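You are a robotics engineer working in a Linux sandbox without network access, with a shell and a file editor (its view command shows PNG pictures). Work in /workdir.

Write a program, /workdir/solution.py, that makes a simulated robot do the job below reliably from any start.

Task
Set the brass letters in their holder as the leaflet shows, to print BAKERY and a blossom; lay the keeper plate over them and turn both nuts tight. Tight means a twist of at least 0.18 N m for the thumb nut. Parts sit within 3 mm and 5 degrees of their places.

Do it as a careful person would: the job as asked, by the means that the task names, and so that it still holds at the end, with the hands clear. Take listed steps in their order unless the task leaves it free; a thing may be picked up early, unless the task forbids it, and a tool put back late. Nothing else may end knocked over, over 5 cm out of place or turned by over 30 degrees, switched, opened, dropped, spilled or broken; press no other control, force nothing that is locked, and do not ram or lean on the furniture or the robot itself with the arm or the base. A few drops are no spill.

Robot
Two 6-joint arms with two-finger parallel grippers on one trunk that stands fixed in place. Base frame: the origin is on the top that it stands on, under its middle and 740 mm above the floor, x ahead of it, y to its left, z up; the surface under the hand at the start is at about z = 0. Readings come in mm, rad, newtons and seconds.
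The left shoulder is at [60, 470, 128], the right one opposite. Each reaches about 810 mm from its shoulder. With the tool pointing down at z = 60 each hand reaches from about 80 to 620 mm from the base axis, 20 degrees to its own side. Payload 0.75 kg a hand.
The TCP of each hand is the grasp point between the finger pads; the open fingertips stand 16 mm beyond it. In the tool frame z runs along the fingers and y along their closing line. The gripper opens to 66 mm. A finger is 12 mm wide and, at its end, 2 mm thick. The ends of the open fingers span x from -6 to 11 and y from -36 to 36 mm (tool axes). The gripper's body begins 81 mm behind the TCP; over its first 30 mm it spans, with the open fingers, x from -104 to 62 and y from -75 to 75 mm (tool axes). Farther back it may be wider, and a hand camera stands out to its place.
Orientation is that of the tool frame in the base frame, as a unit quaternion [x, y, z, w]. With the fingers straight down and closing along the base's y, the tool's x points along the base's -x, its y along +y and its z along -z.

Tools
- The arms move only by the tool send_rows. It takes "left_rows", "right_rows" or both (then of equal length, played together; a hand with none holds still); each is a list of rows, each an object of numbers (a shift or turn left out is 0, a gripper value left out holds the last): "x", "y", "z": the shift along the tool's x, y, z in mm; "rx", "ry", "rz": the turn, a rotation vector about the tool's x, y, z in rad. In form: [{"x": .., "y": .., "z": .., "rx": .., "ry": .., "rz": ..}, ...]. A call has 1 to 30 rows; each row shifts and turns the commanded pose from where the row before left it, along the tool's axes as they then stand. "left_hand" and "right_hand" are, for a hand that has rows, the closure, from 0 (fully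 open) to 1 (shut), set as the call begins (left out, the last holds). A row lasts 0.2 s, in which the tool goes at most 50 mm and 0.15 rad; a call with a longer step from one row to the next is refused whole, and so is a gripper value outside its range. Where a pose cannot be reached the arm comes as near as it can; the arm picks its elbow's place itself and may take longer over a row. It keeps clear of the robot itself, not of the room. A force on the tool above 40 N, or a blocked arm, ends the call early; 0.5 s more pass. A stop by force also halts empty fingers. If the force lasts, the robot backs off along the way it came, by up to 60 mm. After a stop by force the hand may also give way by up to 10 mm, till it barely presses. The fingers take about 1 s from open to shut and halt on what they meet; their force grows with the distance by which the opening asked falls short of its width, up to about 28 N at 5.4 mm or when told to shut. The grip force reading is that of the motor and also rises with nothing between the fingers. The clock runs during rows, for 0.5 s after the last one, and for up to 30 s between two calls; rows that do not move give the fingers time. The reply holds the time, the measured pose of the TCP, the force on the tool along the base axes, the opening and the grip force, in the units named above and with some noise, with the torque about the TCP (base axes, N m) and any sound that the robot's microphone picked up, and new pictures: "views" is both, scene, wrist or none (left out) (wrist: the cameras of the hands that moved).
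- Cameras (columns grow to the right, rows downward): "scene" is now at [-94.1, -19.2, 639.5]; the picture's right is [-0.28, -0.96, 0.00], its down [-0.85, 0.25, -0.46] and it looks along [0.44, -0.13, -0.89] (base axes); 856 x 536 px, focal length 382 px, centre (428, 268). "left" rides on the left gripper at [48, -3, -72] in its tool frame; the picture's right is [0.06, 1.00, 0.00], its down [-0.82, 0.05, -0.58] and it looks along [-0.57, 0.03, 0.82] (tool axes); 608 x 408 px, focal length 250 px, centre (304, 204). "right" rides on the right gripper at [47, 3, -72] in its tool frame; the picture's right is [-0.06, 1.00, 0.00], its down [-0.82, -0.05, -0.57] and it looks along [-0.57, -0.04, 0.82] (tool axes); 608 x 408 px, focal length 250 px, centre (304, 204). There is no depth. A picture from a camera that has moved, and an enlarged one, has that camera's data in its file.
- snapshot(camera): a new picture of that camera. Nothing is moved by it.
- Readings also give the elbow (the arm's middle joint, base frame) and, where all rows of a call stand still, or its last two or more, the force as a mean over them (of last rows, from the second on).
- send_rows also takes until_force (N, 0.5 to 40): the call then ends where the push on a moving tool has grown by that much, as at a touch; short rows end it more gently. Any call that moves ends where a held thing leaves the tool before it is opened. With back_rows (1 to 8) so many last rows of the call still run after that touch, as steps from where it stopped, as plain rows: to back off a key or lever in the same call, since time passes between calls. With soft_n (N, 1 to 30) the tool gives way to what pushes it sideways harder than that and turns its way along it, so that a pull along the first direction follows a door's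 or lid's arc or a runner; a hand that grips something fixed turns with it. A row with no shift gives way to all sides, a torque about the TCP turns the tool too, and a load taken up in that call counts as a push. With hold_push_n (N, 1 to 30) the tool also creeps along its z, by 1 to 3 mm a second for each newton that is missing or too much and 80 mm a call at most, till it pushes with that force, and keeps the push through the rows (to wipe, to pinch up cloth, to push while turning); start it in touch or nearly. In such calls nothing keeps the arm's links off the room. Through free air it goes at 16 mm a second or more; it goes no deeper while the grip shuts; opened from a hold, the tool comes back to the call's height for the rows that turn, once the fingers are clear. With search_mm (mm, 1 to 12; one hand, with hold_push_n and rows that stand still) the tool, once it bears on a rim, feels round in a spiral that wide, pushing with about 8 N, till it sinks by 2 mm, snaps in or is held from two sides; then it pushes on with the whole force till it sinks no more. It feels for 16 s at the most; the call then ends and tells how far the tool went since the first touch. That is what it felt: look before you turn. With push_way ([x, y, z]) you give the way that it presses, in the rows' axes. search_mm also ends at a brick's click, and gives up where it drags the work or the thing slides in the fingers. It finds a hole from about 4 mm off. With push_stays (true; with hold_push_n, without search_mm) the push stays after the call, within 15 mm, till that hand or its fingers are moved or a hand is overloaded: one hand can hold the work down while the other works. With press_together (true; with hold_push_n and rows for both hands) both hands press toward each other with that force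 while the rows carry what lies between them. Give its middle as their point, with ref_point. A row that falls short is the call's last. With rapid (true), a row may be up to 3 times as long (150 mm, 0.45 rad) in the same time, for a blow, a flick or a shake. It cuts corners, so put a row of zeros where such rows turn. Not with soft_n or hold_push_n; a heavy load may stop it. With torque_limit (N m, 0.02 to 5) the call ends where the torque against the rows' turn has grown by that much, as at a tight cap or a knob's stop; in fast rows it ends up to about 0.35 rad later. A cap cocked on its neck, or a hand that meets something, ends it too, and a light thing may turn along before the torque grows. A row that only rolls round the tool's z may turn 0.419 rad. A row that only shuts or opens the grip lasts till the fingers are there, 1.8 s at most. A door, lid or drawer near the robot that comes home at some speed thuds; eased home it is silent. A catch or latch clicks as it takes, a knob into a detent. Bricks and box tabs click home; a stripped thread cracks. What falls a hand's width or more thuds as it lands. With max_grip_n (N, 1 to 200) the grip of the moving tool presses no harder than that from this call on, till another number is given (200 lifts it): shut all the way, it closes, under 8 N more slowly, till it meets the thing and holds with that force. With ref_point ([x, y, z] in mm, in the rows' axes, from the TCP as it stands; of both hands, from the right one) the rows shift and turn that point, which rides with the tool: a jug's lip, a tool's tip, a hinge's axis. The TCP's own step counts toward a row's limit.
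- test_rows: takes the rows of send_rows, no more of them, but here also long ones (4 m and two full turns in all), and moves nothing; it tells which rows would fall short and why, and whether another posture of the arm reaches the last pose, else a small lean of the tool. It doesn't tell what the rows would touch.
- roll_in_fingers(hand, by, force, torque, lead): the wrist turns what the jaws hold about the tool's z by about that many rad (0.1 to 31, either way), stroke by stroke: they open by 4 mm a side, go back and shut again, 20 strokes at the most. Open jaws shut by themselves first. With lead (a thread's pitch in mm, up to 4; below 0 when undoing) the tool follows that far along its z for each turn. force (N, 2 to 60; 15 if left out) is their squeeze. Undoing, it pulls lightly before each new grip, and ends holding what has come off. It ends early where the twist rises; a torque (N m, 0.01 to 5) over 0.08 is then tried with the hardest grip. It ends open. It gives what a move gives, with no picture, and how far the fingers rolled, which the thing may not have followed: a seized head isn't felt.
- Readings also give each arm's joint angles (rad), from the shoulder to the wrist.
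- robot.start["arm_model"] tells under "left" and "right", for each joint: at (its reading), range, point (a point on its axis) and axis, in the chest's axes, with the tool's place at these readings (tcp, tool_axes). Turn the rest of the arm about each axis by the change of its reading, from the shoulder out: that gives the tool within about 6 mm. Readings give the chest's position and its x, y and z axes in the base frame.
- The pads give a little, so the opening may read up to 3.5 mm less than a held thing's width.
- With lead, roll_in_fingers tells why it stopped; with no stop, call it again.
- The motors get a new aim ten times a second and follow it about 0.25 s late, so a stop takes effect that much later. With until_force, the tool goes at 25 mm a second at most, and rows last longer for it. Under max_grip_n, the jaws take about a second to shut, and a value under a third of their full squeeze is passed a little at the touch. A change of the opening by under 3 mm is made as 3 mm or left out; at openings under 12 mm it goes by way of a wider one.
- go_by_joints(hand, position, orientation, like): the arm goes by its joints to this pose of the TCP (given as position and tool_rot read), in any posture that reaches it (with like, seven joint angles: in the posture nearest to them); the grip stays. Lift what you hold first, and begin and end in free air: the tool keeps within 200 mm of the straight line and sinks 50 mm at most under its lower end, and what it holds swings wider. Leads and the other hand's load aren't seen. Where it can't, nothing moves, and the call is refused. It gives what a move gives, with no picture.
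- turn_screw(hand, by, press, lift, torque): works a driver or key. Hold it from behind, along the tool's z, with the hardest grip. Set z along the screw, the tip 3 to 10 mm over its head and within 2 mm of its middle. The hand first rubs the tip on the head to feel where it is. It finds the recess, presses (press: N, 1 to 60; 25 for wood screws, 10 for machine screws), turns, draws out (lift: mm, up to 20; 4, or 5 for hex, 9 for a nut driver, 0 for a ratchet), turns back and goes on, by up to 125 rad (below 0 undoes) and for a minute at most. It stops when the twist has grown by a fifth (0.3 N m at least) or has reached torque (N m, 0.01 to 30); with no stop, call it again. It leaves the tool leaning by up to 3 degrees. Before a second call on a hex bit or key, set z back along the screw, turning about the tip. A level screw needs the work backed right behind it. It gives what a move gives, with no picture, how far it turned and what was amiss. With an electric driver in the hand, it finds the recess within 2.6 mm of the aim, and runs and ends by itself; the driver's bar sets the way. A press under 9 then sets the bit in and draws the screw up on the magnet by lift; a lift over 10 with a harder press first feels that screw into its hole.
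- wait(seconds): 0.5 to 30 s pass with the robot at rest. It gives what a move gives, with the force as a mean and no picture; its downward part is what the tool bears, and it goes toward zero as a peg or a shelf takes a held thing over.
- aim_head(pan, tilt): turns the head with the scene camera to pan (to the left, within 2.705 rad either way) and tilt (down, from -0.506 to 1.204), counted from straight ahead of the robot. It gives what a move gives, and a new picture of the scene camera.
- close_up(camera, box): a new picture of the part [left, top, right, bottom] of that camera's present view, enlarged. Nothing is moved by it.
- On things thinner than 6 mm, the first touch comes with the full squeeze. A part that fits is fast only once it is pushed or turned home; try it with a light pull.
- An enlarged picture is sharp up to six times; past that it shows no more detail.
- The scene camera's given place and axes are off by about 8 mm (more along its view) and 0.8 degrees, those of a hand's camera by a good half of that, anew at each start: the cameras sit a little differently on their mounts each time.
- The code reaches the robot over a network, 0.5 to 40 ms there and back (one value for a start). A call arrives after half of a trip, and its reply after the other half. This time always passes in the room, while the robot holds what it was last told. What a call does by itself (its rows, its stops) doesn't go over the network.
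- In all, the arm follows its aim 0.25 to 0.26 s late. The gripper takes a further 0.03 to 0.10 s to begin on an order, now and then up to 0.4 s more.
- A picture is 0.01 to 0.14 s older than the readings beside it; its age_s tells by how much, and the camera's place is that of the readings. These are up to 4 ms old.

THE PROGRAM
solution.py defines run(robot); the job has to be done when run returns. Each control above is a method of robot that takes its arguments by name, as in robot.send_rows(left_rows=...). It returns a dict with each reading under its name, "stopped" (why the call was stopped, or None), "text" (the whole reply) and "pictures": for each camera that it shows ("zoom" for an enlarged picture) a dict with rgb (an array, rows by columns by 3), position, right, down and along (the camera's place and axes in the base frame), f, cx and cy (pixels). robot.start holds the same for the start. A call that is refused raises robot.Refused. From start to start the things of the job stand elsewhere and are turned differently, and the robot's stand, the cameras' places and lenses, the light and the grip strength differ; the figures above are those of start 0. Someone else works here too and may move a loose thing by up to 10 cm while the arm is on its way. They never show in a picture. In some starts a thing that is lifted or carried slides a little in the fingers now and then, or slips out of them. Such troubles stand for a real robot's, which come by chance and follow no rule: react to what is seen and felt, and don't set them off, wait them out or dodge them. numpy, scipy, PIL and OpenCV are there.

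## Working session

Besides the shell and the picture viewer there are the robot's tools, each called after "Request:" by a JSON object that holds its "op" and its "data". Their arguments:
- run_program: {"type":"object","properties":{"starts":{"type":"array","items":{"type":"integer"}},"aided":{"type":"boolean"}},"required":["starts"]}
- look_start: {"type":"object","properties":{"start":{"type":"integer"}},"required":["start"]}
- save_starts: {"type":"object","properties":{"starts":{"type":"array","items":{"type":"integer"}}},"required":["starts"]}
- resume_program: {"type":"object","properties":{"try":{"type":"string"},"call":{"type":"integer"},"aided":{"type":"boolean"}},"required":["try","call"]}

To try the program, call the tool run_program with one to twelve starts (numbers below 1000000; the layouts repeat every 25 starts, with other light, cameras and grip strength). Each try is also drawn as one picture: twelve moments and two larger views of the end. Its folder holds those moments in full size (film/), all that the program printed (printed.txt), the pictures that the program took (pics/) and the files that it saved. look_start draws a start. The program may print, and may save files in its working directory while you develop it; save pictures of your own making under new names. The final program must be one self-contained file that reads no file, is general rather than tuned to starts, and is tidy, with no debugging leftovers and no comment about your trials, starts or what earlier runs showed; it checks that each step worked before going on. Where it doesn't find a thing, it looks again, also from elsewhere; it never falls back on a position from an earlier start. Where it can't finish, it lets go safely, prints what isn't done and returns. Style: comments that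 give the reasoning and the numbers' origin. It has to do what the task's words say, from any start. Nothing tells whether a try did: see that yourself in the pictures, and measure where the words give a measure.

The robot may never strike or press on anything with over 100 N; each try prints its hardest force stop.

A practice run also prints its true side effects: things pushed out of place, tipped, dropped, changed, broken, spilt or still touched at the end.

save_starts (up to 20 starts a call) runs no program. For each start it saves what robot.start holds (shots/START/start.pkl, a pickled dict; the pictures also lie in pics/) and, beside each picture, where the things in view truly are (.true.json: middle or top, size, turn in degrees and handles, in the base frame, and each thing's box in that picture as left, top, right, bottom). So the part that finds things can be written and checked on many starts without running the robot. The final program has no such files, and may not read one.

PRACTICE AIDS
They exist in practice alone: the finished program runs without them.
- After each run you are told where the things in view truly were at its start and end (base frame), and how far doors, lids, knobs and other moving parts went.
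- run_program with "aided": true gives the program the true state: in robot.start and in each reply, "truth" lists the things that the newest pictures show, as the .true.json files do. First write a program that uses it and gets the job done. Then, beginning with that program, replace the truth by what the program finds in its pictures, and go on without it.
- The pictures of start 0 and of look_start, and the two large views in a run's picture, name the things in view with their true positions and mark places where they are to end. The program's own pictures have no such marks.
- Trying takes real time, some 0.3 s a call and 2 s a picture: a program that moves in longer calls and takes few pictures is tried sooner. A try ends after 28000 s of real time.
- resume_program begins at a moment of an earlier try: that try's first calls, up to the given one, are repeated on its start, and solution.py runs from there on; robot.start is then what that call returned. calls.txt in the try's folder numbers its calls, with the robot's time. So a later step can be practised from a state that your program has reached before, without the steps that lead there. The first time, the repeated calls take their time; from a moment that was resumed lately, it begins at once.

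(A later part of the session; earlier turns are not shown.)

Request:
{"op": "run_program", "data": {"starts": [136,137,138,139,140,141,142,143,144,145,146,147]}}

```text
start 136: the program ran to its end; ended at 1238 s after 718 calls; force stops 0; side effects: none; picture: runs/062_start136/film.png
truly, at the start (base frame, mm): letter b block middle [228.0, 62.0, 12.0], turned -2.0 degrees; letter a block middle [30.0, -234.0, 12.0], turned -177.0 degrees; letter k block middle [118.0, 244.0, 12.0], turned 165.0 degrees; letter e block middle [210.0, 227.0, 12.0], turned -110.0 degrees; letter r block middle [224.0, 3.0, 12.0], turned 158.0 degrees; letter y block middle [294.0, 104.0, 12.0], turned 152.0 degrees; blossom block middle [129.0, -332.0, 12.0], turned -90.0 degrees; keeper plate middle [289.0, -71.0, 17.0], turned -89.0 degrees; thumb nut middle [0.0, 186.0, 5.0], turned -18.0 degrees; thumb nut middle [334.0, -383.0, 5.0], turned -101.0 degrees; leaflet middle [447.0, -109.0, 133.0], turned -92.0 degrees; keeper rest middle [289.0, -71.0, 7.0], turned -89.0 degrees; type holder middle [160.0, -110.0, 20.0], turned -90.0 degrees; letter p block middle [70.0, 80.0, 12.0], turned -86.0 degrees; letter f block middle [80.0, -380.0, 12.0], turned -85.0 degrees; gold foil reel middle [560.0, -440.0, 50.0], turned 90.0 degrees
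truly, at the end (base frame, mm): letter b block middle [159.0, -171.0, 26.0], turned -90.0 degrees; letter a block middle [159.0, -152.0, 26.0], turned -90.0 degrees; letter k block middle [159.0, -131.0, 26.0], turned -90.0 degrees; letter e block middle [159.0, -112.0, 26.0], turned -90.0 degrees; letter r block middle [159.0, -93.0, 26.0], turned -90.0 degrees; letter y block middle [159.0, -73.0, 26.0], turned -90.0 degrees; blossom block middle [159.0, -54.0, 26.0], turned -90.0 degrees; keeper plate middle [160.0, -110.0, 24.0], turned -90.0 degrees; thumb nut middle [159.0, -8.0, 32.0], turned 141.0 degrees; thumb nut middle [159.0, -213.0, 32.0], turned 111.0 degrees; cake slice blank right side middle [217.0, 643.0, 1.0], turned to -0.0 degrees (shut 90.0, open 0.0); letter f block middle [80.0, -380.0, 12.0], turned -85.0 degrees; cake slice blank right ear middle [109.0, 610.0, 1.0], turned to -0.0 degrees (shut 107.0, open 0.0); cake slice blank middle [207.0, 700.0, 1.0], turned -90.0 degrees; silver foil reel middle [540.0, -520.0, 30.0], turned 90.0 degrees; gold foil reel middle [560.0, -440.0, 50.0], turned 90.0 degrees
truly, parts that move: cake slice blank right side turns from 90 (shut) to 0 (open) degrees: -0 at the start, -0 to -0 on the way, -0 at the end; cake slice blank right ear turns from 107 (shut) to 0 (open) degrees: -0 at the start, -0 to -0 on the way, -0 at the end
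Trying again: the right arm stopped in row 4 (right hand): the held thing left the tool.
Trying again: the left arm stopped in row 4 (left hand): the held thing left the tool.
Done.

start 137: the program ran to its end; ended at 520 s after 663 calls; force stops 0; side effects: none; picture: runs/062_start137/film.png
truly, at the start (base frame, mm): letter b block middle [223.0, 257.0, 12.0], turned -64.0 degrees; letter a block middle [54.0, -280.0, 12.0], turned 107.0 degrees; letter k block middle [221.0, 135.0, 12.0], turned -65.0 degrees; letter e block middle [135.0, 196.0, 12.0], turned -153.0 degrees; letter r block middle [363.0, -153.0, 12.0], turned 17.0 degrees; letter y block middle [73.0, 355.0, 12.0], turned 146.0 degrees; blossom block middle [299.0, -373.0, 12.0], turned -130.0 degrees; keeper plate middle [265.0, -108.0, 17.0], turned -97.0 degrees; thumb nut middle [136.0, 132.0, 5.0], turned 72.0 degrees; thumb nut middle [202.0, -356.0, 5.0], turned -128.0 degrees; leaflet middle [509.0, -64.0, 133.0], turned -85.0 degrees; keeper rest middle [265.0, -108.0, 7.0], turned -97.0 degrees; type holder middle [160.0, -110.0, 20.0], turned -90.0 degrees; letter p block middle [70.0, 80.0, 12.0], turned -86.0 degrees; gold foil reel middle [560.0, -440.0, 50.0], turned 90.0 degrees; letter f block middle [80.0, -380.0, 12.0], turned -85.0 degrees
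truly, at the end (base frame, mm): letter b block middle [159.0, -171.0, 26.0], turned -90.0 degrees; letter a block middle [159.0, -152.0, 26.0], turned -90.0 degrees; letter k block middle [159.0, -131.0, 26.0], turned -90.0 degrees; letter e block middle [159.0, -112.0, 26.0], turned -90.0 degrees; letter r block middle [159.0, -93.0, 26.0], turned -90.0 degrees; letter y block middle [72.0, 368.0, 12.0], turned 142.0 degrees; blossom block middle [299.0, -373.0, 12.0], turned -130.0 degrees; keeper plate middle [265.0, -108.0, 17.0], turned -97.0 degrees; thumb nut middle [136.0, 132.0, 5.0], turned 72.0 degrees; thumb nut middle [202.0, -356.0, 5.0], turned -128.0 degrees; cake slice blank right side middle [218.0, 642.0, 1.0], turned to -0.0 degrees (shut 90.0, open 0.0); letter f block middle [80.0, -380.0, 12.0], turned -85.0 degrees; cake slice blank right ear middle [109.0, 610.0, 1.0], turned to -0.0 degrees (shut 107.0, open 0.0); cake slice blank middle [208.0, 700.0, 1.0], turned -90.0 degrees; silver foil reel middle [540.0, -520.0, 30.0], turned 90.0 degrees; gold foil reel middle [560.0, -440.0, 50.0], turned 90.0 degrees
truly, parts that move: cake slice blank right side turns from 90 (shut) to 0 (open) degrees: -0 at the start, -0 to -0 on the way, -0 at the end; cake slice blank right ear turns from 107 (shut) to 0 (open) degrees: -0 at the start, -0 to -0 on the way, -0 at the end
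Trying again: the left arm can't reach there.
Trying again: the left arm can't reach there.
Trying again: the left arm can't reach there.
Trying again: the left arm can't reach there.
Trying again: the fingers missed the fallen part.
Trying again: no hand can get at the Y.
Trying again: no hand can get at the Y.
Trying again: no hand can get at the fallen part.
Trying again: no hand can get at the Y.
Trying again: no hand can get at the Y.
Trying again: no hand can get at the fallen part.
Trying again: no hand can get at the Y.
Not done: set the Y, set the blossom, lay the keeper on, tighten the right nut, tighten the left nut

start 138: the program ran to its end; ended at 42 s after 44 calls; force stops 1, the hardest at 53 N; side effects: none; picture: runs/062_start138/film.png
truly, at the start (base frame, mm): letter b block middle [150.0, 193.0, 12.0], turned -45.0 degrees; letter a block middle [241.0, -248.0, 12.0], turned -23.0 degrees; letter k block middle [163.0, 69.0, 12.0], turned 51.0 degrees; letter e block middle [128.0, 249.0, 12.0], turned 104.0 degrees; letter r block middle [7.0, -187.0, 12.0], turned -4.0 degrees; letter y block middle [263.0, 151.0, 12.0], turned -96.0 degrees; blossom block middle [153.0, -314.0, 12.0], turned -127.0 degrees; keeper plate middle [221.0, -82.0, 17.0], turned -92.0 degrees; thumb nut middle [34.0, 146.0, 5.0], turned 145.0 degrees; thumb nut middle [178.0, -386.0, 5.0], turned 12.0 degrees; leaflet middle [395.0, -142.0, 133.0], turned -87.0 degrees; keeper rest middle [221.0, -82.0, 7.0], turned -92.0 degrees; type holder middle [110.0, -110.0, 20.0], turned -90.0 degrees; letter p block middle [20.0, 80.0, 12.0], turned -86.0 degrees; gold foil reel middle [510.0, -440.0, 50.0], turned 90.0 degrees; letter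 f block middle [30.0, -380.0, 12.0], turned -85.0 degrees
truly, at the end (base frame, mm): letter b block middle [150.0, 193.0, 12.0], turned -45.0 degrees; letter a block middle [241.0, -248.0, 12.0], turned -23.0 degrees; letter k block middle [163.0, 69.0, 12.0], turned 51.0 degrees; letter e block middle [128.0, 249.0, 12.0], turned 104.0 degrees; letter r block middle [7.0, -187.0, 12.0], turned -4.0 degrees; letter y block middle [263.0, 151.0, 12.0], turned -96.0 degrees; blossom block middle [153.0, -314.0, 12.0], turned -127.0 degrees; keeper plate middle [221.0, -82.0, 17.0], turned -92.0 degrees; thumb nut middle [34.0, 146.0, 5.0], turned 145.0 degrees; thumb nut middle [178.0, -386.0, 5.0], turned 12.0 degrees; gold foil reel middle [510.0, -440.0, 50.0], turned 90.0 degrees; silver foil reel middle [490.0, -520.0, 30.0], turned 90.0 degrees; letter f block middle [30.0, -380.0, 12.0], turned -85.0 degrees; leaflet middle [395.0, -142.0, 133.0], turned -87.0 degrees; brown slice lid middle [257.0, -809.0, 16.0], turned -170.0 degrees; brown slice box middle [132.0, -809.0, 22.0], turned -171.0 degrees
Trying again: the left arm stopped in row 25 (left hand): the force on the tool passed its limit at 53 N (the readings are from after the stop).
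Trying again: the left arm can't reach there.
Trying again: the left arm can't reach there.
Trying again: the left arm can't reach there.
Trying again: the left arm can't reach there.
Trying again: the left arm can't reach there.
Trying again: the left arm can't reach there.
Trying again: the left arm can't reach there.
Trying again: the left arm can't reach there.
Trying again: the left arm can't reach there.
Trying again: the left arm can't reach there.
Trying again: the left arm can't reach there.
Not done: set the B, set the A, set the K, set the E, set the R, set the Y, set the blossom, lay the keeper on, tighten the right nut, tighten the left nut

start 139: the program ran to its end; ended at 1229 s after 719 calls; force stops 0; side effects: none; picture: runs/062_start139/film.png
truly, at the start (base frame, mm): letter b block middle [165.0, 238.0, 12.0], turned 40.0 degrees; letter a block middle [300.0, -363.0, 12.0], turned 15.0 degrees; letter k block middle [165.0, 154.0, 12.0], turned -177.0 degrees; letter e block middle [325.0, 92.0, 12.0], turned 87.0 degrees; letter r block middle [259.0, -266.0, 12.0], turned 3.0 degrees; letter y block middle [12.0, 341.0, 12.0], turned -44.0 degrees; blossom block middle [45.0, -287.0, 12.0], turned -172.0 degrees; keeper plate middle [251.0, -23.0, 17.0], turned -95.0 degrees; thumb nut middle [328.0, -81.0, 5.0], turned 19.0 degrees; thumb nut middle [228.0, -338.0, 5.0], turned 45.0 degrees; keeper rest middle [251.0, -23.0, 7.0], turned -95.0 degrees; leaflet middle [474.0, -124.0, 133.0], turned -87.0 degrees; type holder middle [160.0, -60.0, 20.0], turned -90.0 degrees; gold foil reel middle [560.0, -390.0, 50.0], turned 90.0 degrees; letter p block middle [70.0, 130.0, 12.0], turned -86.0 degrees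; letter f block middle [80.0, -330.0, 12.0], turned -85.0 degrees
truly, at the end (base frame, mm): letter b block middle [159.0, -120.0, 26.0], turned -90.0 degrees; letter a block middle [159.0, -101.0, 26.0], turned -90.0 degrees; letter k block middle [159.0, -81.0, 26.0], turned -90.0 degrees; letter e block middle [159.0, -62.0, 26.0], turned -90.0 degrees; letter r block middle [159.0, -43.0, 26.0], turned -90.0 degrees; letter y block middle [159.0, -23.0, 26.0], turned -91.0 degrees; blossom block middle [159.0, -3.0, 26.0], turned -91.0 degrees; keeper plate middle [159.0, -60.0, 24.0], turned -90.0 degrees; thumb nut middle [159.0, 42.0, 32.0], turned -60.0 degrees; thumb nut middle [159.0, -163.0, 32.0], turned 22.0 degrees; letter f block middle [80.0, -330.0, 12.0], turned -85.0 degrees; cake slice blank right side middle [218.0, 692.0, 1.0], turned to -0.0 degrees (shut 90.0, open 0.0); cake slice blank right ear middle [109.0, 660.0, 1.0], turned to -0.0 degrees (shut 107.0, open 0.0); silver foil reel middle [540.0, -470.0, 30.0], turned 90.0 degrees; gold foil reel middle [560.0, -390.0, 50.0], turned 90.0 degrees; brown slice lid middle [307.0, -759.0, 16.0], turned -170.0 degrees
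truly, parts that move: cake slice blank right side turns from 90 (shut) to 0 (open) degrees: -0 at the start, -0 to -0 on the way, -0 at the end; cake slice blank right ear turns from 107 (shut) to 0 (open) degrees: -0 at the start, -0 to -0 on the way, -0 at the end
Trying again: the A is not where it was.
Done.

start 140: the program ran to its end; ended at 1632 s after 977 calls; force stops 0; side effects: none; picture: runs/062_start140/film.png
truly, at the start (base frame, mm): letter b block middle [221.0, 98.0, 12.0], turned 98.0 degrees; letter a block middle [-62.0, -54.0, 12.0], turned -167.0 degrees; letter k block middle [45.0, 220.0, 12.0], turned -53.0 degrees; letter e block middle [183.0, -14.0, 12.0], turned -163.0 degrees; letter r block middle [209.0, -389.0, 12.0], turned -139.0 degrees; letter y block middle [210.0, 193.0, 12.0], turned 31.0 degrees; blossom block middle [162.0, -246.0, 12.0], turned -56.0 degrees; keeper plate middle [254.0, -46.0, 17.0], turned -89.0 degrees; thumb nut middle [322.0, 153.0, 5.0], turned -37.0 degrees; thumb nut middle [-31.0, -332.0, 5.0], turned -57.0 degrees; leaflet middle [437.0, -117.0, 133.0], turned -96.0 degrees; keeper rest middle [254.0, -46.0, 7.0], turned -89.0 degrees; gold foil reel middle [510.0, -390.0, 50.0], turned 90.0 degrees; silver foil reel middle [490.0, -470.0, 30.0], turned 90.0 degrees; type holder middle [110.0, -60.0, 20.0], turned -90.0 degrees; letter f block middle [30.0, -330.0, 12.0], turned -85.0 degrees
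truly, at the end (base frame, mm): letter b block middle [109.0, -121.0, 26.0], turned -90.0 degrees; letter a block middle [109.0, -102.0, 26.0], turned -90.0 degrees; letter k block middle [109.0, -81.0, 26.0], turned -90.0 degrees; letter e block middle [109.0, -62.0, 26.0], turned -90.0 degrees; letter r block middle [109.0, -43.0, 26.0], turned -90.0 degrees; letter y block middle [109.0, -24.0, 26.0], turned -90.0 degrees; blossom block middle [109.0, -4.0, 26.0], turned -90.0 degrees; keeper plate middle [110.0, -60.0, 24.0], turned -90.0 degrees; thumb nut middle [109.0, 42.0, 32.0], turned 33.0 degrees; thumb nut middle [109.0, -163.0, 32.0], turned -79.0 degrees; silver foil reel middle [490.0, -470.0, 30.0], turned 90.0 degrees; gold foil reel middle [510.0, -390.0, 50.0], turned 90.0 degrees; cake slice blank right side middle [167.0, 693.0, 1.0], turned to -0.0 degrees (shut 90.0, open 0.0); letter f block middle [30.0, -330.0, 12.0], turned -85.0 degrees; cake slice blank right ear middle [59.0, 660.0, 1.0], turned to -0.0 degrees (shut 107.0, open 0.0); brown slice lid middle [257.0, -759.0, 16.0], turned -170.0 degrees
truly, parts that move: cake slice blank right side turns from 90 (shut) to 0 (open) degrees: -0 at the start, -0 to -0 on the way, -0 at the end; cake slice blank right ear turns from 107 (shut) to 0 (open) degrees: -0 at the start, -0 to -0 on the way, -0 at the end
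Trying again: the right arm stopped in row 5 (right hand): the held thing left the tool.
Trying again: the right arm stopped in row 17 (right hand): the held thing left the tool.
Trying again: the right arm stopped in row 25 (right hand): the held thing left the tool.
Done.

start 141: the program ran to its end; ended at 1241 s after 709 calls; force stops 0; side effects: none; picture: runs/062_start141/film.png
truly, at the start (base frame, mm): letter b block middle [44.0, 220.0, 12.0], turned -90.0 degrees; letter a block middle [236.0, -286.0, 12.0], turned 82.0 degrees; letter k block middle [41.0, 120.0, 12.0], turned -59.0 degrees; letter e block middle [98.0, 128.0, 12.0], turned 132.0 degrees; letter r block middle [233.0, -93.0, 12.0], turned 170.0 degrees; letter y block middle [129.0, 79.0, 12.0], turned -108.0 degrees; blossom block middle [234.0, -388.0, 12.0], turned 157.0 degrees; keeper plate middle [317.0, -151.0, 17.0], turned -98.0 degrees; thumb nut middle [281.0, 184.0, 5.0], turned 113.0 degrees; thumb nut middle [215.0, -452.0, 5.0], turned 15.0 degrees; keeper rest middle [317.0, -151.0, 7.0], turned -98.0 degrees; leaflet middle [487.0, -28.0, 133.0], turned -92.0 degrees; type holder middle [160.0, -110.0, 20.0], turned -90.0 degrees; letter p block middle [70.0, 80.0, 12.0], turned -86.0 degrees; letter f block middle [80.0, -380.0, 12.0], turned -85.0 degrees; gold foil reel middle [560.0, -440.0, 50.0], turned 90.0 degrees
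truly, at the end (base frame, mm): letter b block middle [159.0, -171.0, 26.0], turned -90.0 degrees; letter a block middle [159.0, -152.0, 26.0], turned -90.0 degrees; letter k block middle [159.0, -131.0, 26.0], turned -90.0 degrees; letter e block middle [159.0, -112.0, 26.0], turned -90.0 degrees; letter r block middle [159.0, -93.0, 26.0], turned -90.0 degrees; letter y block middle [159.0, -73.0, 26.0], turned -90.0 degrees; blossom block middle [159.0, -54.0, 26.0], turned 90.0 degrees; keeper plate middle [159.0, -111.0, 24.0], turned -90.0 degrees; thumb nut middle [159.0, -8.0, 32.0], turned -176.0 degrees; thumb nut middle [159.0, -213.0, 32.0], turned 83.0 degrees; cake slice blank right side middle [218.0, 642.0, 1.0], turned to -0.0 degrees (shut 90.0, open 0.0); letter f block middle [80.0, -380.0, 12.0], turned -85.0 degrees; cake slice blank right ear middle [109.0, 610.0, 1.0], turned to -0.0 degrees (shut 107.0, open 0.0); cake slice blank middle [208.0, 700.0, 1.0], turned -90.0 degrees; silver foil reel middle [540.0, -520.0, 30.0], turned 90.0 degrees; gold foil reel middle [560.0, -440.0, 50.0], turned 90.0 degrees
truly, parts that move: cake slice blank right side turns from 90 (shut) to 0 (open) degrees: -0 at the start, -0 to -0 on the way, -0 at the end; cake slice blank right ear turns from 107 (shut) to 0 (open) degrees: -0 at the start, -0 to -0 on the way, -0 at the end
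Trying again: the K is not where it was.
Trying again: the Y doesn't go home.
Done.

start 142: the program ran to its end; ended at 1899 s after 1146 calls; force stops 0; side effects: none; picture: runs/062_start142/film.png
truly, at the start (base frame, mm): letter b block middle [143.0, 83.0, 12.0], turned -89.0 degrees; letter a block middle [278.0, -331.0, 12.0], turned 171.0 degrees; letter k block middle [-1.0, 114.0, 12.0], turned -107.0 degrees; letter e block middle [265.0, 93.0, 12.0], turned -64.0 degrees; letter r block middle [-2.0, -189.0, 12.0], turned 89.0 degrees; letter y block middle [49.0, 169.0, 12.0], turned 80.0 degrees; blossom block middle [50.0, -124.0, 12.0], turned -148.0 degrees; keeper plate middle [268.0, -110.0, 17.0], turned -90.0 degrees; thumb nut middle [315.0, 240.0, 5.0], turned 103.0 degrees; thumb nut middle [131.0, -311.0, 5.0], turned -63.0 degrees; leaflet middle [487.0, -128.0, 133.0], turned -94.0 degrees; keeper rest middle [268.0, -110.0, 7.0], turned -90.0 degrees; type holder middle [160.0, -110.0, 20.0], turned -90.0 degrees; letter p block middle [70.0, 80.0, 12.0], turned -86.0 degrees; letter f block middle [80.0, -380.0, 12.0], turned -85.0 degrees; gold foil reel middle [560.0, -440.0, 50.0], turned 90.0 degrees
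truly, at the end (base frame, mm): letter b block middle [159.0, -171.0, 26.0], turned -90.0 degrees; letter a block middle [159.0, -152.0, 26.0], turned -90.0 degrees; letter k block middle [159.0, -131.0, 26.0], turned -90.0 degrees; letter e block middle [159.0, -112.0, 26.0], turned -90.0 degrees; letter r block middle [159.0, -93.0, 26.0], turned -90.0 degrees; letter y block middle [159.0, -73.0, 26.0], turned -90.0 degrees; blossom block middle [159.0, -54.0, 26.0], turned -90.0 degrees; keeper plate middle [160.0, -111.0, 24.0], turned -90.0 degrees; thumb nut middle [159.0, -8.0, 32.0], turned 179.0 degrees; thumb nut middle [159.0, -213.0, 32.0], turned -91.0 degrees; cake slice blank right side middle [218.0, 642.0, 1.0], turned to -0.0 degrees (shut 90.0, open 0.0); letter f block middle [80.0, -380.0, 12.0], turned -85.0 degrees; cake slice blank right ear middle [109.0, 610.0, 1.0], turned to -0.0 degrees (shut 107.0, open 0.0); cake slice blank middle [208.0, 700.0, 1.0], turned -90.0 degrees; silver foil reel middle [540.0, -520.0, 30.0], turned 90.0 degrees; gold foil reel middle [560.0, -440.0, 50.0], turned 90.0 degrees
truly, parts that move: cake slice blank right side turns from 90 (shut) to 0 (open) degrees: -0 at the start, -0 to -0 on the way, -0 at the end; cake slice blank right ear turns from 107 (shut) to 0 (open) degrees: -0 at the start, -0 to -0 on the way, -0 at the end
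Trying again: the left arm stopped in row 4 (left hand): the held thing left the tool.
Trying again: the right arm stopped in row 6 (right hand): the held thing left the tool.
Trying again: the right arm stopped in row 9 (right hand): the held thing left the tool.
Trying again: the A is not where it was.
Trying again: the left arm stopped in row 4 (left hand): the held thing left the tool.
Done.

start 143: the program ran to its end; ended at 1201 s after 701 calls; force stops 0; side effects: none; picture: runs/062_start143/film.png
truly, at the start (base frame, mm): letter b block middle [230.0, -37.0, 12.0], turned 87.0 degrees; letter a block middle [36.0, -94.0, 12.0], turned -90.0 degrees; letter k block middle [54.0, 273.0, 12.0], turned 37.0 degrees; letter e block middle [82.0, 192.0, 12.0], turned 113.0 degrees; letter r block middle [226.0, -337.0, 12.0], turned -66.0 degrees; letter y block middle [31.0, 190.0, 12.0], turned -143.0 degrees; blossom block middle [28.0, -279.0, 12.0], turned 54.0 degrees; keeper plate middle [323.0, -108.0, 17.0], turned -82.0 degrees; thumb nut middle [217.0, 200.0, 5.0], turned -121.0 degrees; thumb nut middle [84.0, -279.0, 5.0], turned 116.0 degrees; keeper rest middle [323.0, -108.0, 7.0], turned -82.0 degrees; type holder middle [160.0, -110.0, 20.0], turned -90.0 degrees; leaflet middle [496.0, -131.0, 133.0], turned -93.0 degrees; letter p block middle [70.0, 80.0, 12.0], turned -86.0 degrees; letter f block middle [80.0, -380.0, 12.0], turned -85.0 degrees; gold foil reel middle [560.0, -440.0, 50.0], turned 90.0 degrees
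truly, at the end (base frame, mm): letter b block middle [159.0, -171.0, 26.0], turned -90.0 degrees; letter a block middle [159.0, -152.0, 26.0], turned -90.0 degrees; letter k block middle [159.0, -131.0, 26.0], turned -90.0 degrees; letter e block middle [159.0, -112.0, 26.0], turned -90.0 degrees; letter r block middle [159.0, -93.0, 26.0], turned -90.0 degrees; letter y block middle [159.0, -74.0, 26.0], turned -90.0 degrees; blossom block middle [159.0, -54.0, 26.0], turned 90.0 degrees; keeper plate middle [160.0, -111.0, 24.0], turned -90.0 degrees; thumb nut middle [159.0, -8.0, 32.0], turned -51.0 degrees; thumb nut middle [159.0, -213.0, 32.0], turned 97.0 degrees; cake slice blank right side middle [218.0, 642.0, 1.0], turned to -0.0 degrees (shut 90.0, open 0.0); letter f block middle [80.0, -380.0, 12.0], turned -85.0 degrees; cake slice blank right ear middle [109.0, 610.0, 1.0], turned to -0.0 degrees (shut 107.0, open 0.0); cake slice blank middle [208.0, 700.0, 1.0], turned -90.0 degrees; silver foil reel middle [540.0, -520.0, 30.0], turned 90.0 degrees; gold foil reel middle [560.0, -440.0, 50.0], turned 90.0 degrees
truly, parts that move: cake slice blank right side turns from 90 (shut) to 0 (open) degrees: -0 at the start, -0 to -0 on the way, -0 at the end; cake slice blank right ear turns from 107 (shut) to 0 (open) degrees: -0 at the start, -0 to -0 on the way, -0 at the end
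Done.

start 144: the program ran to its end; ended at 1111 s after 666 calls; force stops 0; side effects: none; picture: runs/062_start144/film.png
truly, at the start (base frame, mm): letter b block middle [253.0, -47.0, 12.0], turned -100.0 degrees; letter a block middle [205.0, -274.0, 12.0], turned 168.0 degrees; letter k block middle [189.0, 154.0, 12.0], turned 7.0 degrees; letter e block middle [53.0, -123.0, 12.0], turned -92.0 degrees; letter r block middle [1.0, -123.0, 12.0], turned -20.0 degrees; letter y block middle [22.0, 145.0, 12.0], turned -156.0 degrees; blossom block middle [422.0, -348.0, 12.0], turned 50.0 degrees; keeper plate middle [276.0, -214.0, 17.0], turned -93.0 degrees; thumb nut middle [185.0, 233.0, 5.0], turned 121.0 degrees; thumb nut middle [218.0, -396.0, 5.0], turned -154.0 degrees; leaflet middle [509.0, -45.0, 133.0], turned -91.0 degrees; keeper rest middle [276.0, -214.0, 7.0], turned -93.0 degrees; type holder middle [160.0, -110.0, 20.0], turned -90.0 degrees; letter p block middle [70.0, 80.0, 12.0], turned -86.0 degrees; letter f block middle [80.0, -380.0, 12.0], turned -85.0 degrees; gold foil reel middle [560.0, -440.0, 50.0], turned 90.0 degrees
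truly, at the end (base frame, mm): letter b block middle [159.0, -171.0, 26.0], turned -90.0 degrees; letter a block middle [159.0, -152.0, 26.0], turned -90.0 degrees; letter k block middle [159.0, -131.0, 26.0], turned -90.0 degrees; letter e block middle [159.0, -112.0, 26.0], turned -90.0 degrees; letter r block middle [159.0, -93.0, 26.0], turned -90.0 degrees; letter y block middle [159.0, -74.0, 26.0], turned -90.0 degrees; blossom block middle [159.0, -54.0, 26.0], turned -90.0 degrees; keeper plate middle [160.0, -110.0, 24.0], turned -90.0 degrees; thumb nut middle [159.0, -8.0, 32.0], turned -167.0 degrees; thumb nut middle [159.0, -213.0, 32.0], turned -142.0 degrees; cake slice blank right side middle [217.0, 643.0, 1.0], turned to -0.0 degrees (shut 90.0, open 0.0); letter f block middle [80.0, -380.0, 12.0], turned -85.0 degrees; cake slice blank right ear middle [109.0, 610.0, 1.0], turned to -0.0 degrees (shut 107.0, open 0.0); cake slice blank middle [207.0, 700.0, 1.0], turned -90.0 degrees; keeper rest middle [275.0, -215.0, 7.0], turned -93.0 degrees; silver foil reel middle [540.0, -520.0, 30.0], turned 90.0 degrees
truly, parts that move: cake slice blank right side turns from 90 (shut) to 0 (open) degrees: -0 at the start, -0 to -0 on the way, -0 at the end; cake slice blank right ear turns from 107 (shut) to 0 (open) degrees: -0 at the start, -0 to -0 on the way, -0 at the end
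Done.

start 145: the program ran to its end; ended at 1203 s after 694 calls; force stops 0; side effects: none; picture: runs/062_start145/film.png
truly, at the start (base frame, mm): letter b block middle [37.0, 127.0, 12.0], turned -28.0 degrees; letter a block middle [-14.0, -137.0, 12.0], turned 26.0 degrees; letter k block middle [119.0, 140.0, 12.0], turned 152.0 degrees; letter e block middle [238.0, 115.0, 12.0], turned -21.0 degrees; letter r block middle [18.0, -270.0, 12.0], turned -163.0 degrees; letter y block middle [128.0, 310.0, 12.0], turned 104.0 degrees; blossom block middle [257.0, -381.0, 12.0], turned 114.0 degrees; keeper plate middle [276.0, -171.0, 17.0], turned -80.0 degrees; thumb nut middle [120.0, 221.0, 5.0], turned 145.0 degrees; thumb nut middle [184.0, -340.0, 5.0], turned -23.0 degrees; leaflet middle [482.0, -65.0, 133.0], turned -82.0 degrees; keeper rest middle [276.0, -171.0, 7.0], turned -80.0 degrees; type holder middle [160.0, -110.0, 20.0], turned -90.0 degrees; letter p block middle [70.0, 80.0, 12.0], turned -86.0 degrees; gold foil reel middle [560.0, -440.0, 50.0], turned 90.0 degrees; letter f block middle [80.0, -380.0, 12.0], turned -85.0 degrees
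truly, at the end (base frame, mm): letter b block middle [159.0, -171.0, 26.0], turned -90.0 degrees; letter a block middle [159.0, -152.0, 26.0], turned -90.0 degrees; letter k block middle [159.0, -131.0, 26.0], turned -90.0 degrees; letter e block middle [159.0, -112.0, 26.0], turned -90.0 degrees; letter r block middle [159.0, -93.0, 26.0], turned -90.0 degrees; letter y block middle [159.0, -73.0, 26.0], turned -90.0 degrees; blossom block middle [159.0, -53.0, 26.0], turned 90.0 degrees; keeper plate middle [159.0, -110.0, 24.0], turned -90.0 degrees; thumb nut middle [159.0, -8.0, 32.0], turned -126.0 degrees; thumb nut middle [159.0, -213.0, 32.0], turned -68.0 degrees; cake slice blank right side middle [217.0, 643.0, 1.0], turned to -0.0 degrees (shut 90.0, open 0.0); letter f block middle [80.0, -380.0, 12.0], turned -85.0 degrees; cake slice blank right ear middle [109.0, 610.0, 1.0], turned to -0.0 degrees (shut 107.0, open 0.0); silver foil reel middle [540.0, -520.0, 30.0], turned 90.0 degrees; gold foil reel middle [560.0, -440.0, 50.0], turned 90.0 degrees; leaflet middle [508.0, 700.0, 133.0], turned -90.0 degrees
truly, parts that move: cake slice blank right side turns from 90 (shut) to 0 (open) degrees: -0 at the start, -0 to -0 on the way, -0 at the end; cake slice blank right ear turns from 107 (shut) to 0 (open) degrees: -0 at the start, -0 to -0 on the way, -0 at the end
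Done.

start 146: the program ran to its end; ended at 1269 s after 737 calls; force stops 0; side effects: none; picture: runs/062_start146/film.png
truly, at the start (base frame, mm): letter b block middle [208.0, 184.0, 12.0], turned 46.0 degrees; letter a block middle [144.0, -361.0, 12.0], turned -61.0 degrees; letter k block middle [97.0, 188.0, 12.0], turned 122.0 degrees; letter e block middle [4.0, 138.0, 12.0], turned 153.0 degrees; letter r block middle [270.0, -263.0, 12.0], turned 119.0 degrees; letter y block middle [312.0, 173.0, 12.0], turned 118.0 degrees; blossom block middle [21.0, -212.0, 12.0], turned 134.0 degrees; keeper plate middle [273.0, -61.0, 17.0], turned -78.0 degrees; thumb nut middle [264.0, 102.0, 5.0], turned 60.0 degrees; thumb nut middle [75.0, -200.0, 5.0], turned -48.0 degrees; keeper rest middle [273.0, -61.0, 7.0], turned -78.0 degrees; leaflet middle [510.0, -172.0, 133.0], turned -94.0 degrees; type holder middle [160.0, -110.0, 20.0], turned -90.0 degrees; letter p block middle [70.0, 80.0, 12.0], turned -86.0 degrees; letter f block middle [80.0, -380.0, 12.0], turned -85.0 degrees; gold foil reel middle [560.0, -440.0, 50.0], turned 90.0 degrees
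truly, at the end (base frame, mm): letter b block middle [159.0, -171.0, 26.0], turned -90.0 degrees; letter a block middle [159.0, -152.0, 26.0], turned -90.0 degrees; letter k block middle [159.0, -131.0, 26.0], turned -90.0 degrees; letter e block middle [159.0, -112.0, 26.0], turned -90.0 degrees; letter r block middle [159.0, -93.0, 26.0], turned -90.0 degrees; letter y block middle [159.0, -73.0, 26.0], turned -90.0 degrees; blossom block middle [159.0, -53.0, 26.0], turned 90.0 degrees; keeper plate middle [158.0, -110.0, 24.0], turned -90.0 degrees; thumb nut middle [159.0, -8.0, 32.0], turned 133.0 degrees; thumb nut middle [159.0, -213.0, 32.0], turned -68.0 degrees; cake slice blank right side middle [217.0, 643.0, 1.0], turned to -0.0 degrees (shut 90.0, open 0.0); letter f block middle [80.0, -380.0, 12.0], turned -85.0 degrees; cake slice blank right ear middle [109.0, 610.0, 1.0], turned to -0.0 degrees (shut 107.0, open 0.0); silver foil reel middle [540.0, -520.0, 30.0], turned 90.0 degrees; gold foil reel middle [560.0, -440.0, 50.0], turned 90.0 degrees; leaflet middle [508.0, 700.0, 133.0], turned -90.0 degrees
truly, parts that move: cake slice blank right side turns from 90 (shut) to 0 (open) degrees: -0 at the start, -0 to -0 on the way, -0 at the end; cake slice blank right ear turns from 107 (shut) to 0 (open) degrees: -0 at the start, -0 to -0 on the way, -0 at the end
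Done.

start 147: the program ran to its end; ended at 1320 s after 751 calls; force stops 0; side effects: none; picture: runs/062_start147/film.png
truly, at the start (base frame, mm): letter b block middle [34.0, 143.0, 12.0], turned 31.0 degrees; letter a block middle [213.0, -463.0, 12.0], turned 71.0 degrees; letter k block middle [110.0, 184.0, 12.0], turned -101.0 degrees; letter e block middle [309.0, 40.0, 12.0], turned 3.0 degrees; letter r block middle [230.0, -230.0, 12.0], turned 114.0 degrees; letter y block middle [7.0, 86.0, 12.0], turned 124.0 degrees; blossom block middle [314.0, -211.0, 12.0], turned 68.0 degrees; keeper plate middle [248.0, -78.0, 17.0], turned -88.0 degrees; thumb nut middle [264.0, 171.0, 5.0], turned 28.0 degrees; thumb nut middle [265.0, -348.0, 5.0], turned -77.0 degrees; leaflet middle [499.0, -112.0, 133.0], turned -96.0 degrees; keeper rest middle [248.0, -78.0, 7.0], turned -88.0 degrees; type holder middle [160.0, -110.0, 20.0], turned -90.0 degrees; letter p block middle [70.0, 80.0, 12.0], turned -86.0 degrees; letter f block middle [80.0, -380.0, 12.0], turned -85.0 degrees; gold foil reel middle [560.0, -440.0, 50.0], turned 90.0 degrees
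truly, at the end (base frame, mm): letter b block middle [160.0, -170.0, 26.0], turned -90.0 degrees; letter a block middle [160.0, -152.0, 26.0], turned -90.0 degrees; letter k block middle [159.0, -131.0, 26.0], turned -90.0 degrees; letter e block middle [159.0, -112.0, 26.0], turned -90.0 degrees; letter r block middle [159.0, -93.0, 26.0], turned -90.0 degrees; letter y block middle [159.0, -73.0, 26.0], turned -90.0 degrees; blossom block middle [159.0, -53.0, 26.0], turned 90.0 degrees; keeper plate middle [159.0, -110.0, 24.0], turned -90.0 degrees; thumb nut middle [159.0, -8.0, 32.0], turned 99.0 degrees; thumb nut middle [159.0, -213.0, 32.0], turned -107.0 degrees; cake slice blank right side middle [217.0, 643.0, 1.0], turned to -0.0 degrees (shut 90.0, open 0.0); letter f block middle [80.0, -380.0, 12.0], turned -85.0 degrees; cake slice blank right ear middle [109.0, 610.0, 1.0], turned to -0.0 degrees (shut 107.0, open 0.0); cake slice blank middle [207.0, 700.0, 1.0], turned -90.0 degrees; silver foil reel middle [540.0, -520.0, 30.0], turned 90.0 degrees; gold foil reel middle [560.0, -440.0, 50.0], turned 90.0 degrees
truly, parts that move: cake slice blank right side turns from 90 (shut) to 0 (open) degrees: -0 at the start, -0 to -0 on the way, -0 at the end; cake slice blank right ear turns from 107 (shut) to 0 (open) degrees: -0 at the start, -0 to -0 on the way, -0 at the end
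Trying again: the nut is not where it was.
Done.
```

View /workdir/runs/062_start138/film.png

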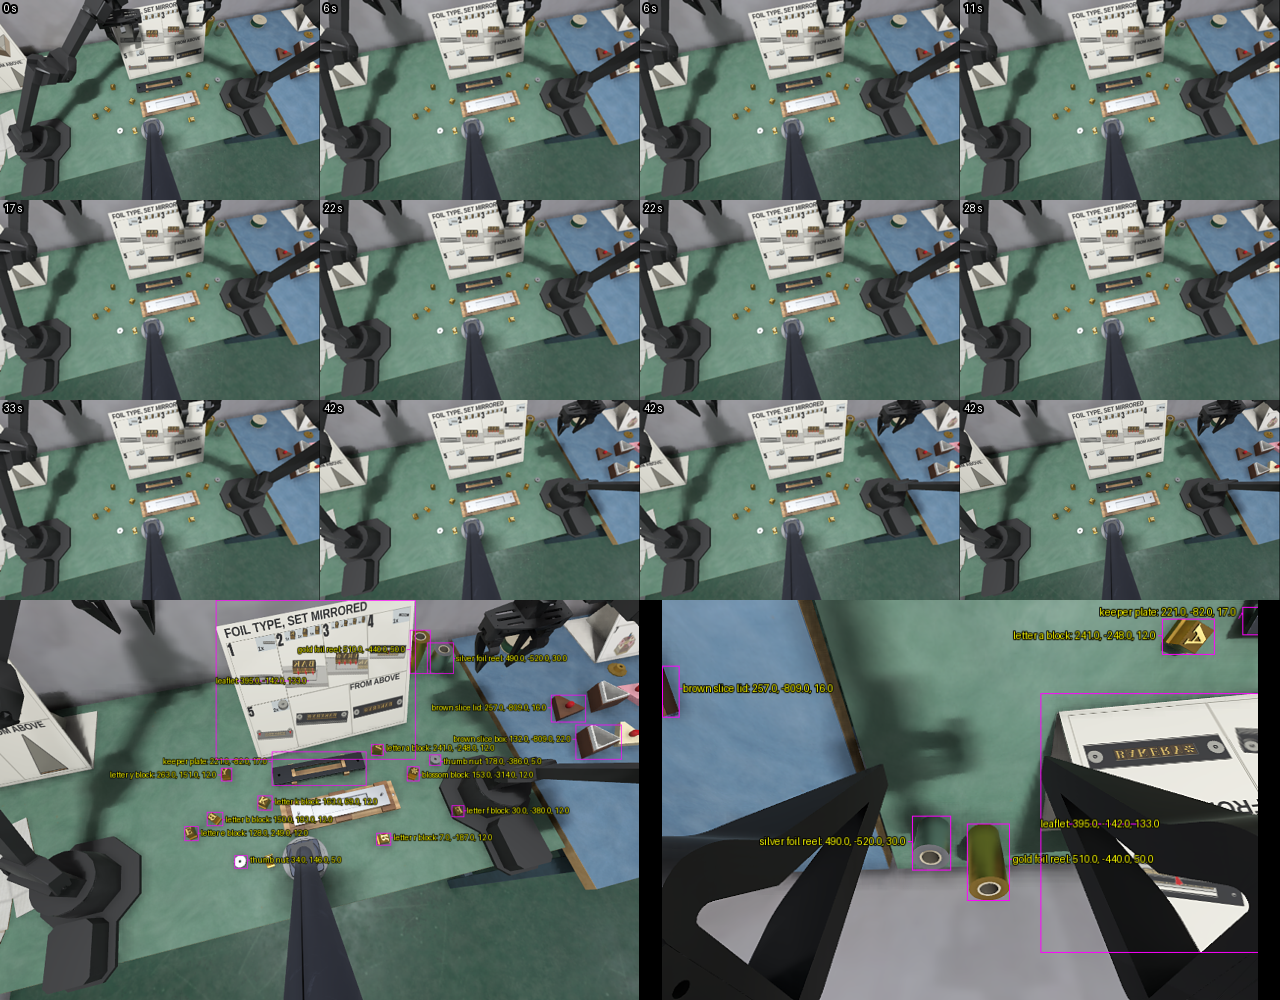

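```bash
cd /workdir; cat runs/062_start138/calls.txt | head -50 | tr '\n' ';'; echo; sed -n 1,185p src/p5_arm.py
```

```text
1 0.1 s snapshot;2 0.1 s snapshot;3 5.6 s send_rows;4 6.6 s send_rows;5 7.3 s send_rows;6 8.0 s send_rows;7 8.9 s send_rows;8 9.6 s send_rows;9 10.3 s send_rows;10 11.3 s send_rows;11 12.0 s send_rows;12 12.7 s send_rows;13 13.6 s send_rows;14 14.3 s send_rows;15 15.1 s send_rows;16 16.0 s send_rows;17 16.7 s send_rows;18 17.4 s send_rows;19 18.3 s send_rows;20 19.1 s send_rows;21 19.8 s send_rows;22 20.7 s send_rows;23 21.4 s send_rows;24 22.1 s send_rows;25 23.0 s send_rows;26 23.7 s send_rows;27 24.5 s send_rows;28 25.4 s send_rows;29 26.1 s send_rows;30 26.8 s send_rows;31 27.7 s send_rows;32 28.4 s send_rows;33 29.2 s send_rows;34 30.1 s send_rows;35 30.8 s send_rows;36 31.5 s send_rows;37 32.4 s send_rows;38 33.2 s send_rows;39 33.9 s send_rows;40 35.6 s send_rows;41 36.3 s send_rows;42 37.0 s send_rows;43 37.9 s send_rows;44 42.1 s send_rows;
# ---------------------------------------------------------------------------
# The arms
# ---------------------------------------------------------------------------

# Links, as in robot.start["arm_model"].
SHOULDERS = {"left": np.array([60, 470, 128.2]), "right": np.array([60, -470, 128.2])}
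UPPER_ARM, FOREARM, HAND = np.array([60.0, 0.0, 300.0]), 300.0, 199.7
STRETCH = 585.0                         # from shoulder to wrist, with the elbow still a little bent
OPEN, TIP = 66.0, 16.0                  # the widest opening; fingertips beyond the TCP
PAD = 4.3                               # the pads' middle along the tool's x
DOWN = turn(x=np.pi)                    # the tool upright, its x along a part's x
CRUISE = 90.0                           # TCP height at which a load clears all on the table

# A finger as its camera sees it, measured from its pad: outline, and a body round it.
FINGER_OUTLINE = np.array([(13.2, 15, -9.5), (8.9, 0.4, 16.3), (-0.2, -0.4, 14.3), (-11.2, 3, -8)])
FINGER = np.array([(x, y, z) for xs, ys, z in (((-0.5, 9), (0, 2), 16), ((-12, 13.2), (0, 15), -9),
                                               ((-25, 20), (4, 40), -45)) for x in xs for y in ys])
# The gripper's body from above: rail, camera and the overhang behind.
BODY_OUTLINE = [(25, 75), (57, 20), (57, -20), (25, -75), (-25, -75), (-104, -12), (-104, 12), (-25, 75)]
GRIPPER = np.concatenate([edge([(x, y, z) for x, y in BODY_OUTLINE], ANY, 12)[:, 0] for z in (-78, -115)])


def forward(side, q):
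    upper, fore = turn(z=q[0]) @ turn(y=q[1]), turn(z=q[0]) @ turn(y=q[1] + q[2])
    wrist = SHOULDERS[side] + carry(upper, UPPER_ARM) + FOREARM * fore[:3, 2]
    return shift(*wrist) @ fore @ turn(z=q[3]) @ turn(y=q[4]) @ turn(z=q[5]) @ shift(z=HAND)


def backward(side, T):
    """The six joint angles for a tool pose, elbow up."""
    wrist = T[:3, 3] - HAND * T[:3, 2] - SHOULDERS[side]
    d, a, b = norm(wrist), norm(UPPER_ARM), FOREARM
    line, waist = np.arccos(wrist[2] / d), np.arctan2(wrist[1], wrist[0])
    upper = line - np.arccos(min(1, (a * a + d * d - b * b) / (2 * a * d))) - np.arctan2(UPPER_ARM[0], UPPER_ARM[2])
    fore = line + np.arccos(min(1, (b * b + d * d - a * a) / (2 * b * d)))
    M = (turn(z=waist) @ turn(y=fore)).T @ T
    return np.array([waist, upper, fore - upper, np.arctan2(M[1, 2], M[0, 2]),
                     np.arccos(M[2, 2]), np.arctan2(M[2, 1], -M[2, 0])])


def leeway(side, T):
    """How far (mm, a rad counting as 60) the arm is from its full stretch and its joints' limits."""
    q = backward(side, T)
    stretch = norm(T[:3, 3] - HAND * T[:3, 2] - SHOULDERS[side])
    return min(STRETCH - stretch, 60 * min(3.0 - q[2], 1.2 - abs(q[3]), q[4] - 0.35, 2.1 - q[4], 2.9 - abs(q[5])))


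def fingers(opening):
    one = FINGER + (0, opening / 2, 0)
    return one, one * (1, -1, 1)


def room(points, boxes):
    """The least distance from the points to the boxes, beyond what each wants left free."""
    return min(norm(np.maximum(np.abs(carry(inv(T), points)) - half, 0), axis=1).min() - free
               for T, half, free in boxes)


class Arm:
    def __init__(self, link, side):
        self.link, self.side = link, side
        self.aim = self.reading()       # the commanded pose
        self.lead = np.zeros(6)         # of the aim over the reading, since the last settle()
        self.leads = []                 # the same for each settle() at this place
        self.errors = []                # from where the survey put parts to where the hand found them
        self.bias = np.eye(3)           # from the tool's attitude as read to the true one
        self.eye = View(link.call("snapshot", camera=side)["pictures"][side])
        self.mount = inv(self.aim) @ self.eye.T
        self.load = self.grip = None    # the part in the hand, and its pose in the tool's axes
        self.source = None              # the tool's pose when it took it
        self.shut = self.calibrated = False

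    def reading(self):
        position, quaternion = (self.link.readings[self.side + name] for name in ("_position", "_tool_rot"))
        return pose(position, Rotation.from_quat(quaternion).as_matrix())

    @property
    def tool(self):
        T = self.reading()
        return pose(T[:3, 3], self.bias @ T[:3, :3])

    @property
    def held(self):
        return self.tool @ self.grip

    @property
    def opening(self):
        return self.link.readings[self.side + "_gripper_width"]

    @property
    def lift(self):
        """The force with which the hand pulls upward."""
        return -self.link.readings[self.side + "_ft_force"][2]

    @property
    def wrist(self):
        """The last joint's roll, clockwise. The left arm's readings are mirrored."""
        return self.link.readings[self.side + "_joint angles"][6] * (1 if self.side == "right" else -1)

    def expected(self, T):
        """Where this hand will find what the survey puts at T."""
        return shift(*np.median(self.errors, 0)) @ T if self.errors else T

    def aim_for(self, T):
        return pose(T[:3, 3] + self.lead[:3], turn(*self.lead[3:])[:3, :3] @ self.bias.T @ T[:3, :3])

    def rows(self, aims, stride, sweep=0.14):
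        rows, last = [], self.aim
        for aim in aims:
            n = int(max(norm((aim - last)[:3, 3]) / stride, norm(rotvec(inv(last) @ aim)) / sweep)) + 1
            for k in range(n):
                step = inv(blend(last, aim, k / n)) @ blend(last, aim, (k + 1) / n)
                rows.append(dict(zip(("x", "y", "z", "rx", "ry", "rz"), map(float, (*step[:3, 3], *rotvec(step))))))
            last = aim
        return rows

    def send(self, rows, **options):
        """Play the rows; True if the torque limit ended them. Any other early end is trouble."""
        for k in range(0, len(rows), 30):
            reply = self.link.call("send_rows", **{self.side + "_rows": rows[k:k + 30]}, **options)
            if reply["stopped"]:
                self.aim = self.reading()
                if "torque grew" in reply["stopped"]:
                    return True
                if "left the tool" in reply["stopped"]:
                    self.load = None
                raise Trouble(f"the {self.side} arm {reply['stopped'].split(';')[0]}")
            if "out of reach" in reply["text"]:
                self.aim = self.reading()
                raise Shortfall(f"the {self.side} arm can't reach there")
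        return False

    def command(self, aims, stride, **options):
        self.send(self.rows(aims, stride), **options)
        self.aim = aims[-1]

    def move(self, path, stride=30):
        self.command([self.aim_for(T) for T in path], stride)

    def outward(self, near, far):
        """The shift that brings the tool between these distances from its shoulder."""
        out = self.tool[:2, 3] - SHOULDERS[self.side][:2]
        return out * (np.clip(norm(out), near, far) / norm(out) - 1)

    def fly(self, path, stride=30):
        """Move through free air. If that falls short, ease the joints so that the next move can begin."""
        try:
            self.move(path, stride)
        except Shortfall:
            self.roll(np.clip(self.wrist, -2.3, 2.3) - self.wrist, 0.3)
            T = self.tool
            easy = shift(*T[:2, 3] + self.outward(220, 480), max(T[2, 3], CRUISE))
            self.move([easy @ turn(z=heading(T @ DOWN)) @ DOWN], 15)
            raise

    def rise(self, by):
        """Straight up; but beside the shoulder, which is wider higher up, a little outward too."""
        self.fly([shift(*np.clip(self.outward(170, np.inf), -12, 12), by) @ self.tool], 15)

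    def draw_up(self, by):
        """Lift off something narrow. Shoulder, elbow and wrist reverse, so each is first given twice
        its friction; else they start one by one and swing the tool 5 mm toward the shoulder."""
        start = forward(self.side, backward(self.side, self.aim) + (0, -0.02, -0.022, 0, 0.017, 0))
        self.command([start, raised(start, by)], 6)

    def settle(self, T):
        """Come to T so that it repeats to half a millimetre. Friction leaves each joint
        up to 0.011 rad short of its aim, so all six back off and come in from one side."""
        if self.leads:
            self.lead = np.mean(self.leads[-4:], 0)
        aim = self.aim_for(T)
        q = backward(self.side, aim)
        back = backward(self.side, raised(aim, 18)) - q
        # The waist swings away from the mast, and the forearm's roll undoes most of that.
        away = np.sign(np.cross(aim[:3, 3] - SHOULDERS[self.side], aim[:3, 3])[2])
        back[[0, 1, 3, 5]] = 0.018 * away, min(back[1], -0.032), -0.035 * away, 0.04
        self.command([forward(self.side, q + back * s) for s in (1, 1, 0.6, 0.3, 0.1, 0, 0)], 20)
        now = self.reading()
        self.lead = np.r_[(self.aim - now)[:3, 3], rotvec(self.aim @ inv(now))]
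        self.leads.append(self.lead)

    def set_opening(self, opening):
        self.shut = opening == 0
        self.command([self.aim] * 6, 1, **{self.side + "_hand": float(np.clip(1 - opening / OPEN, 0, 1))})
```

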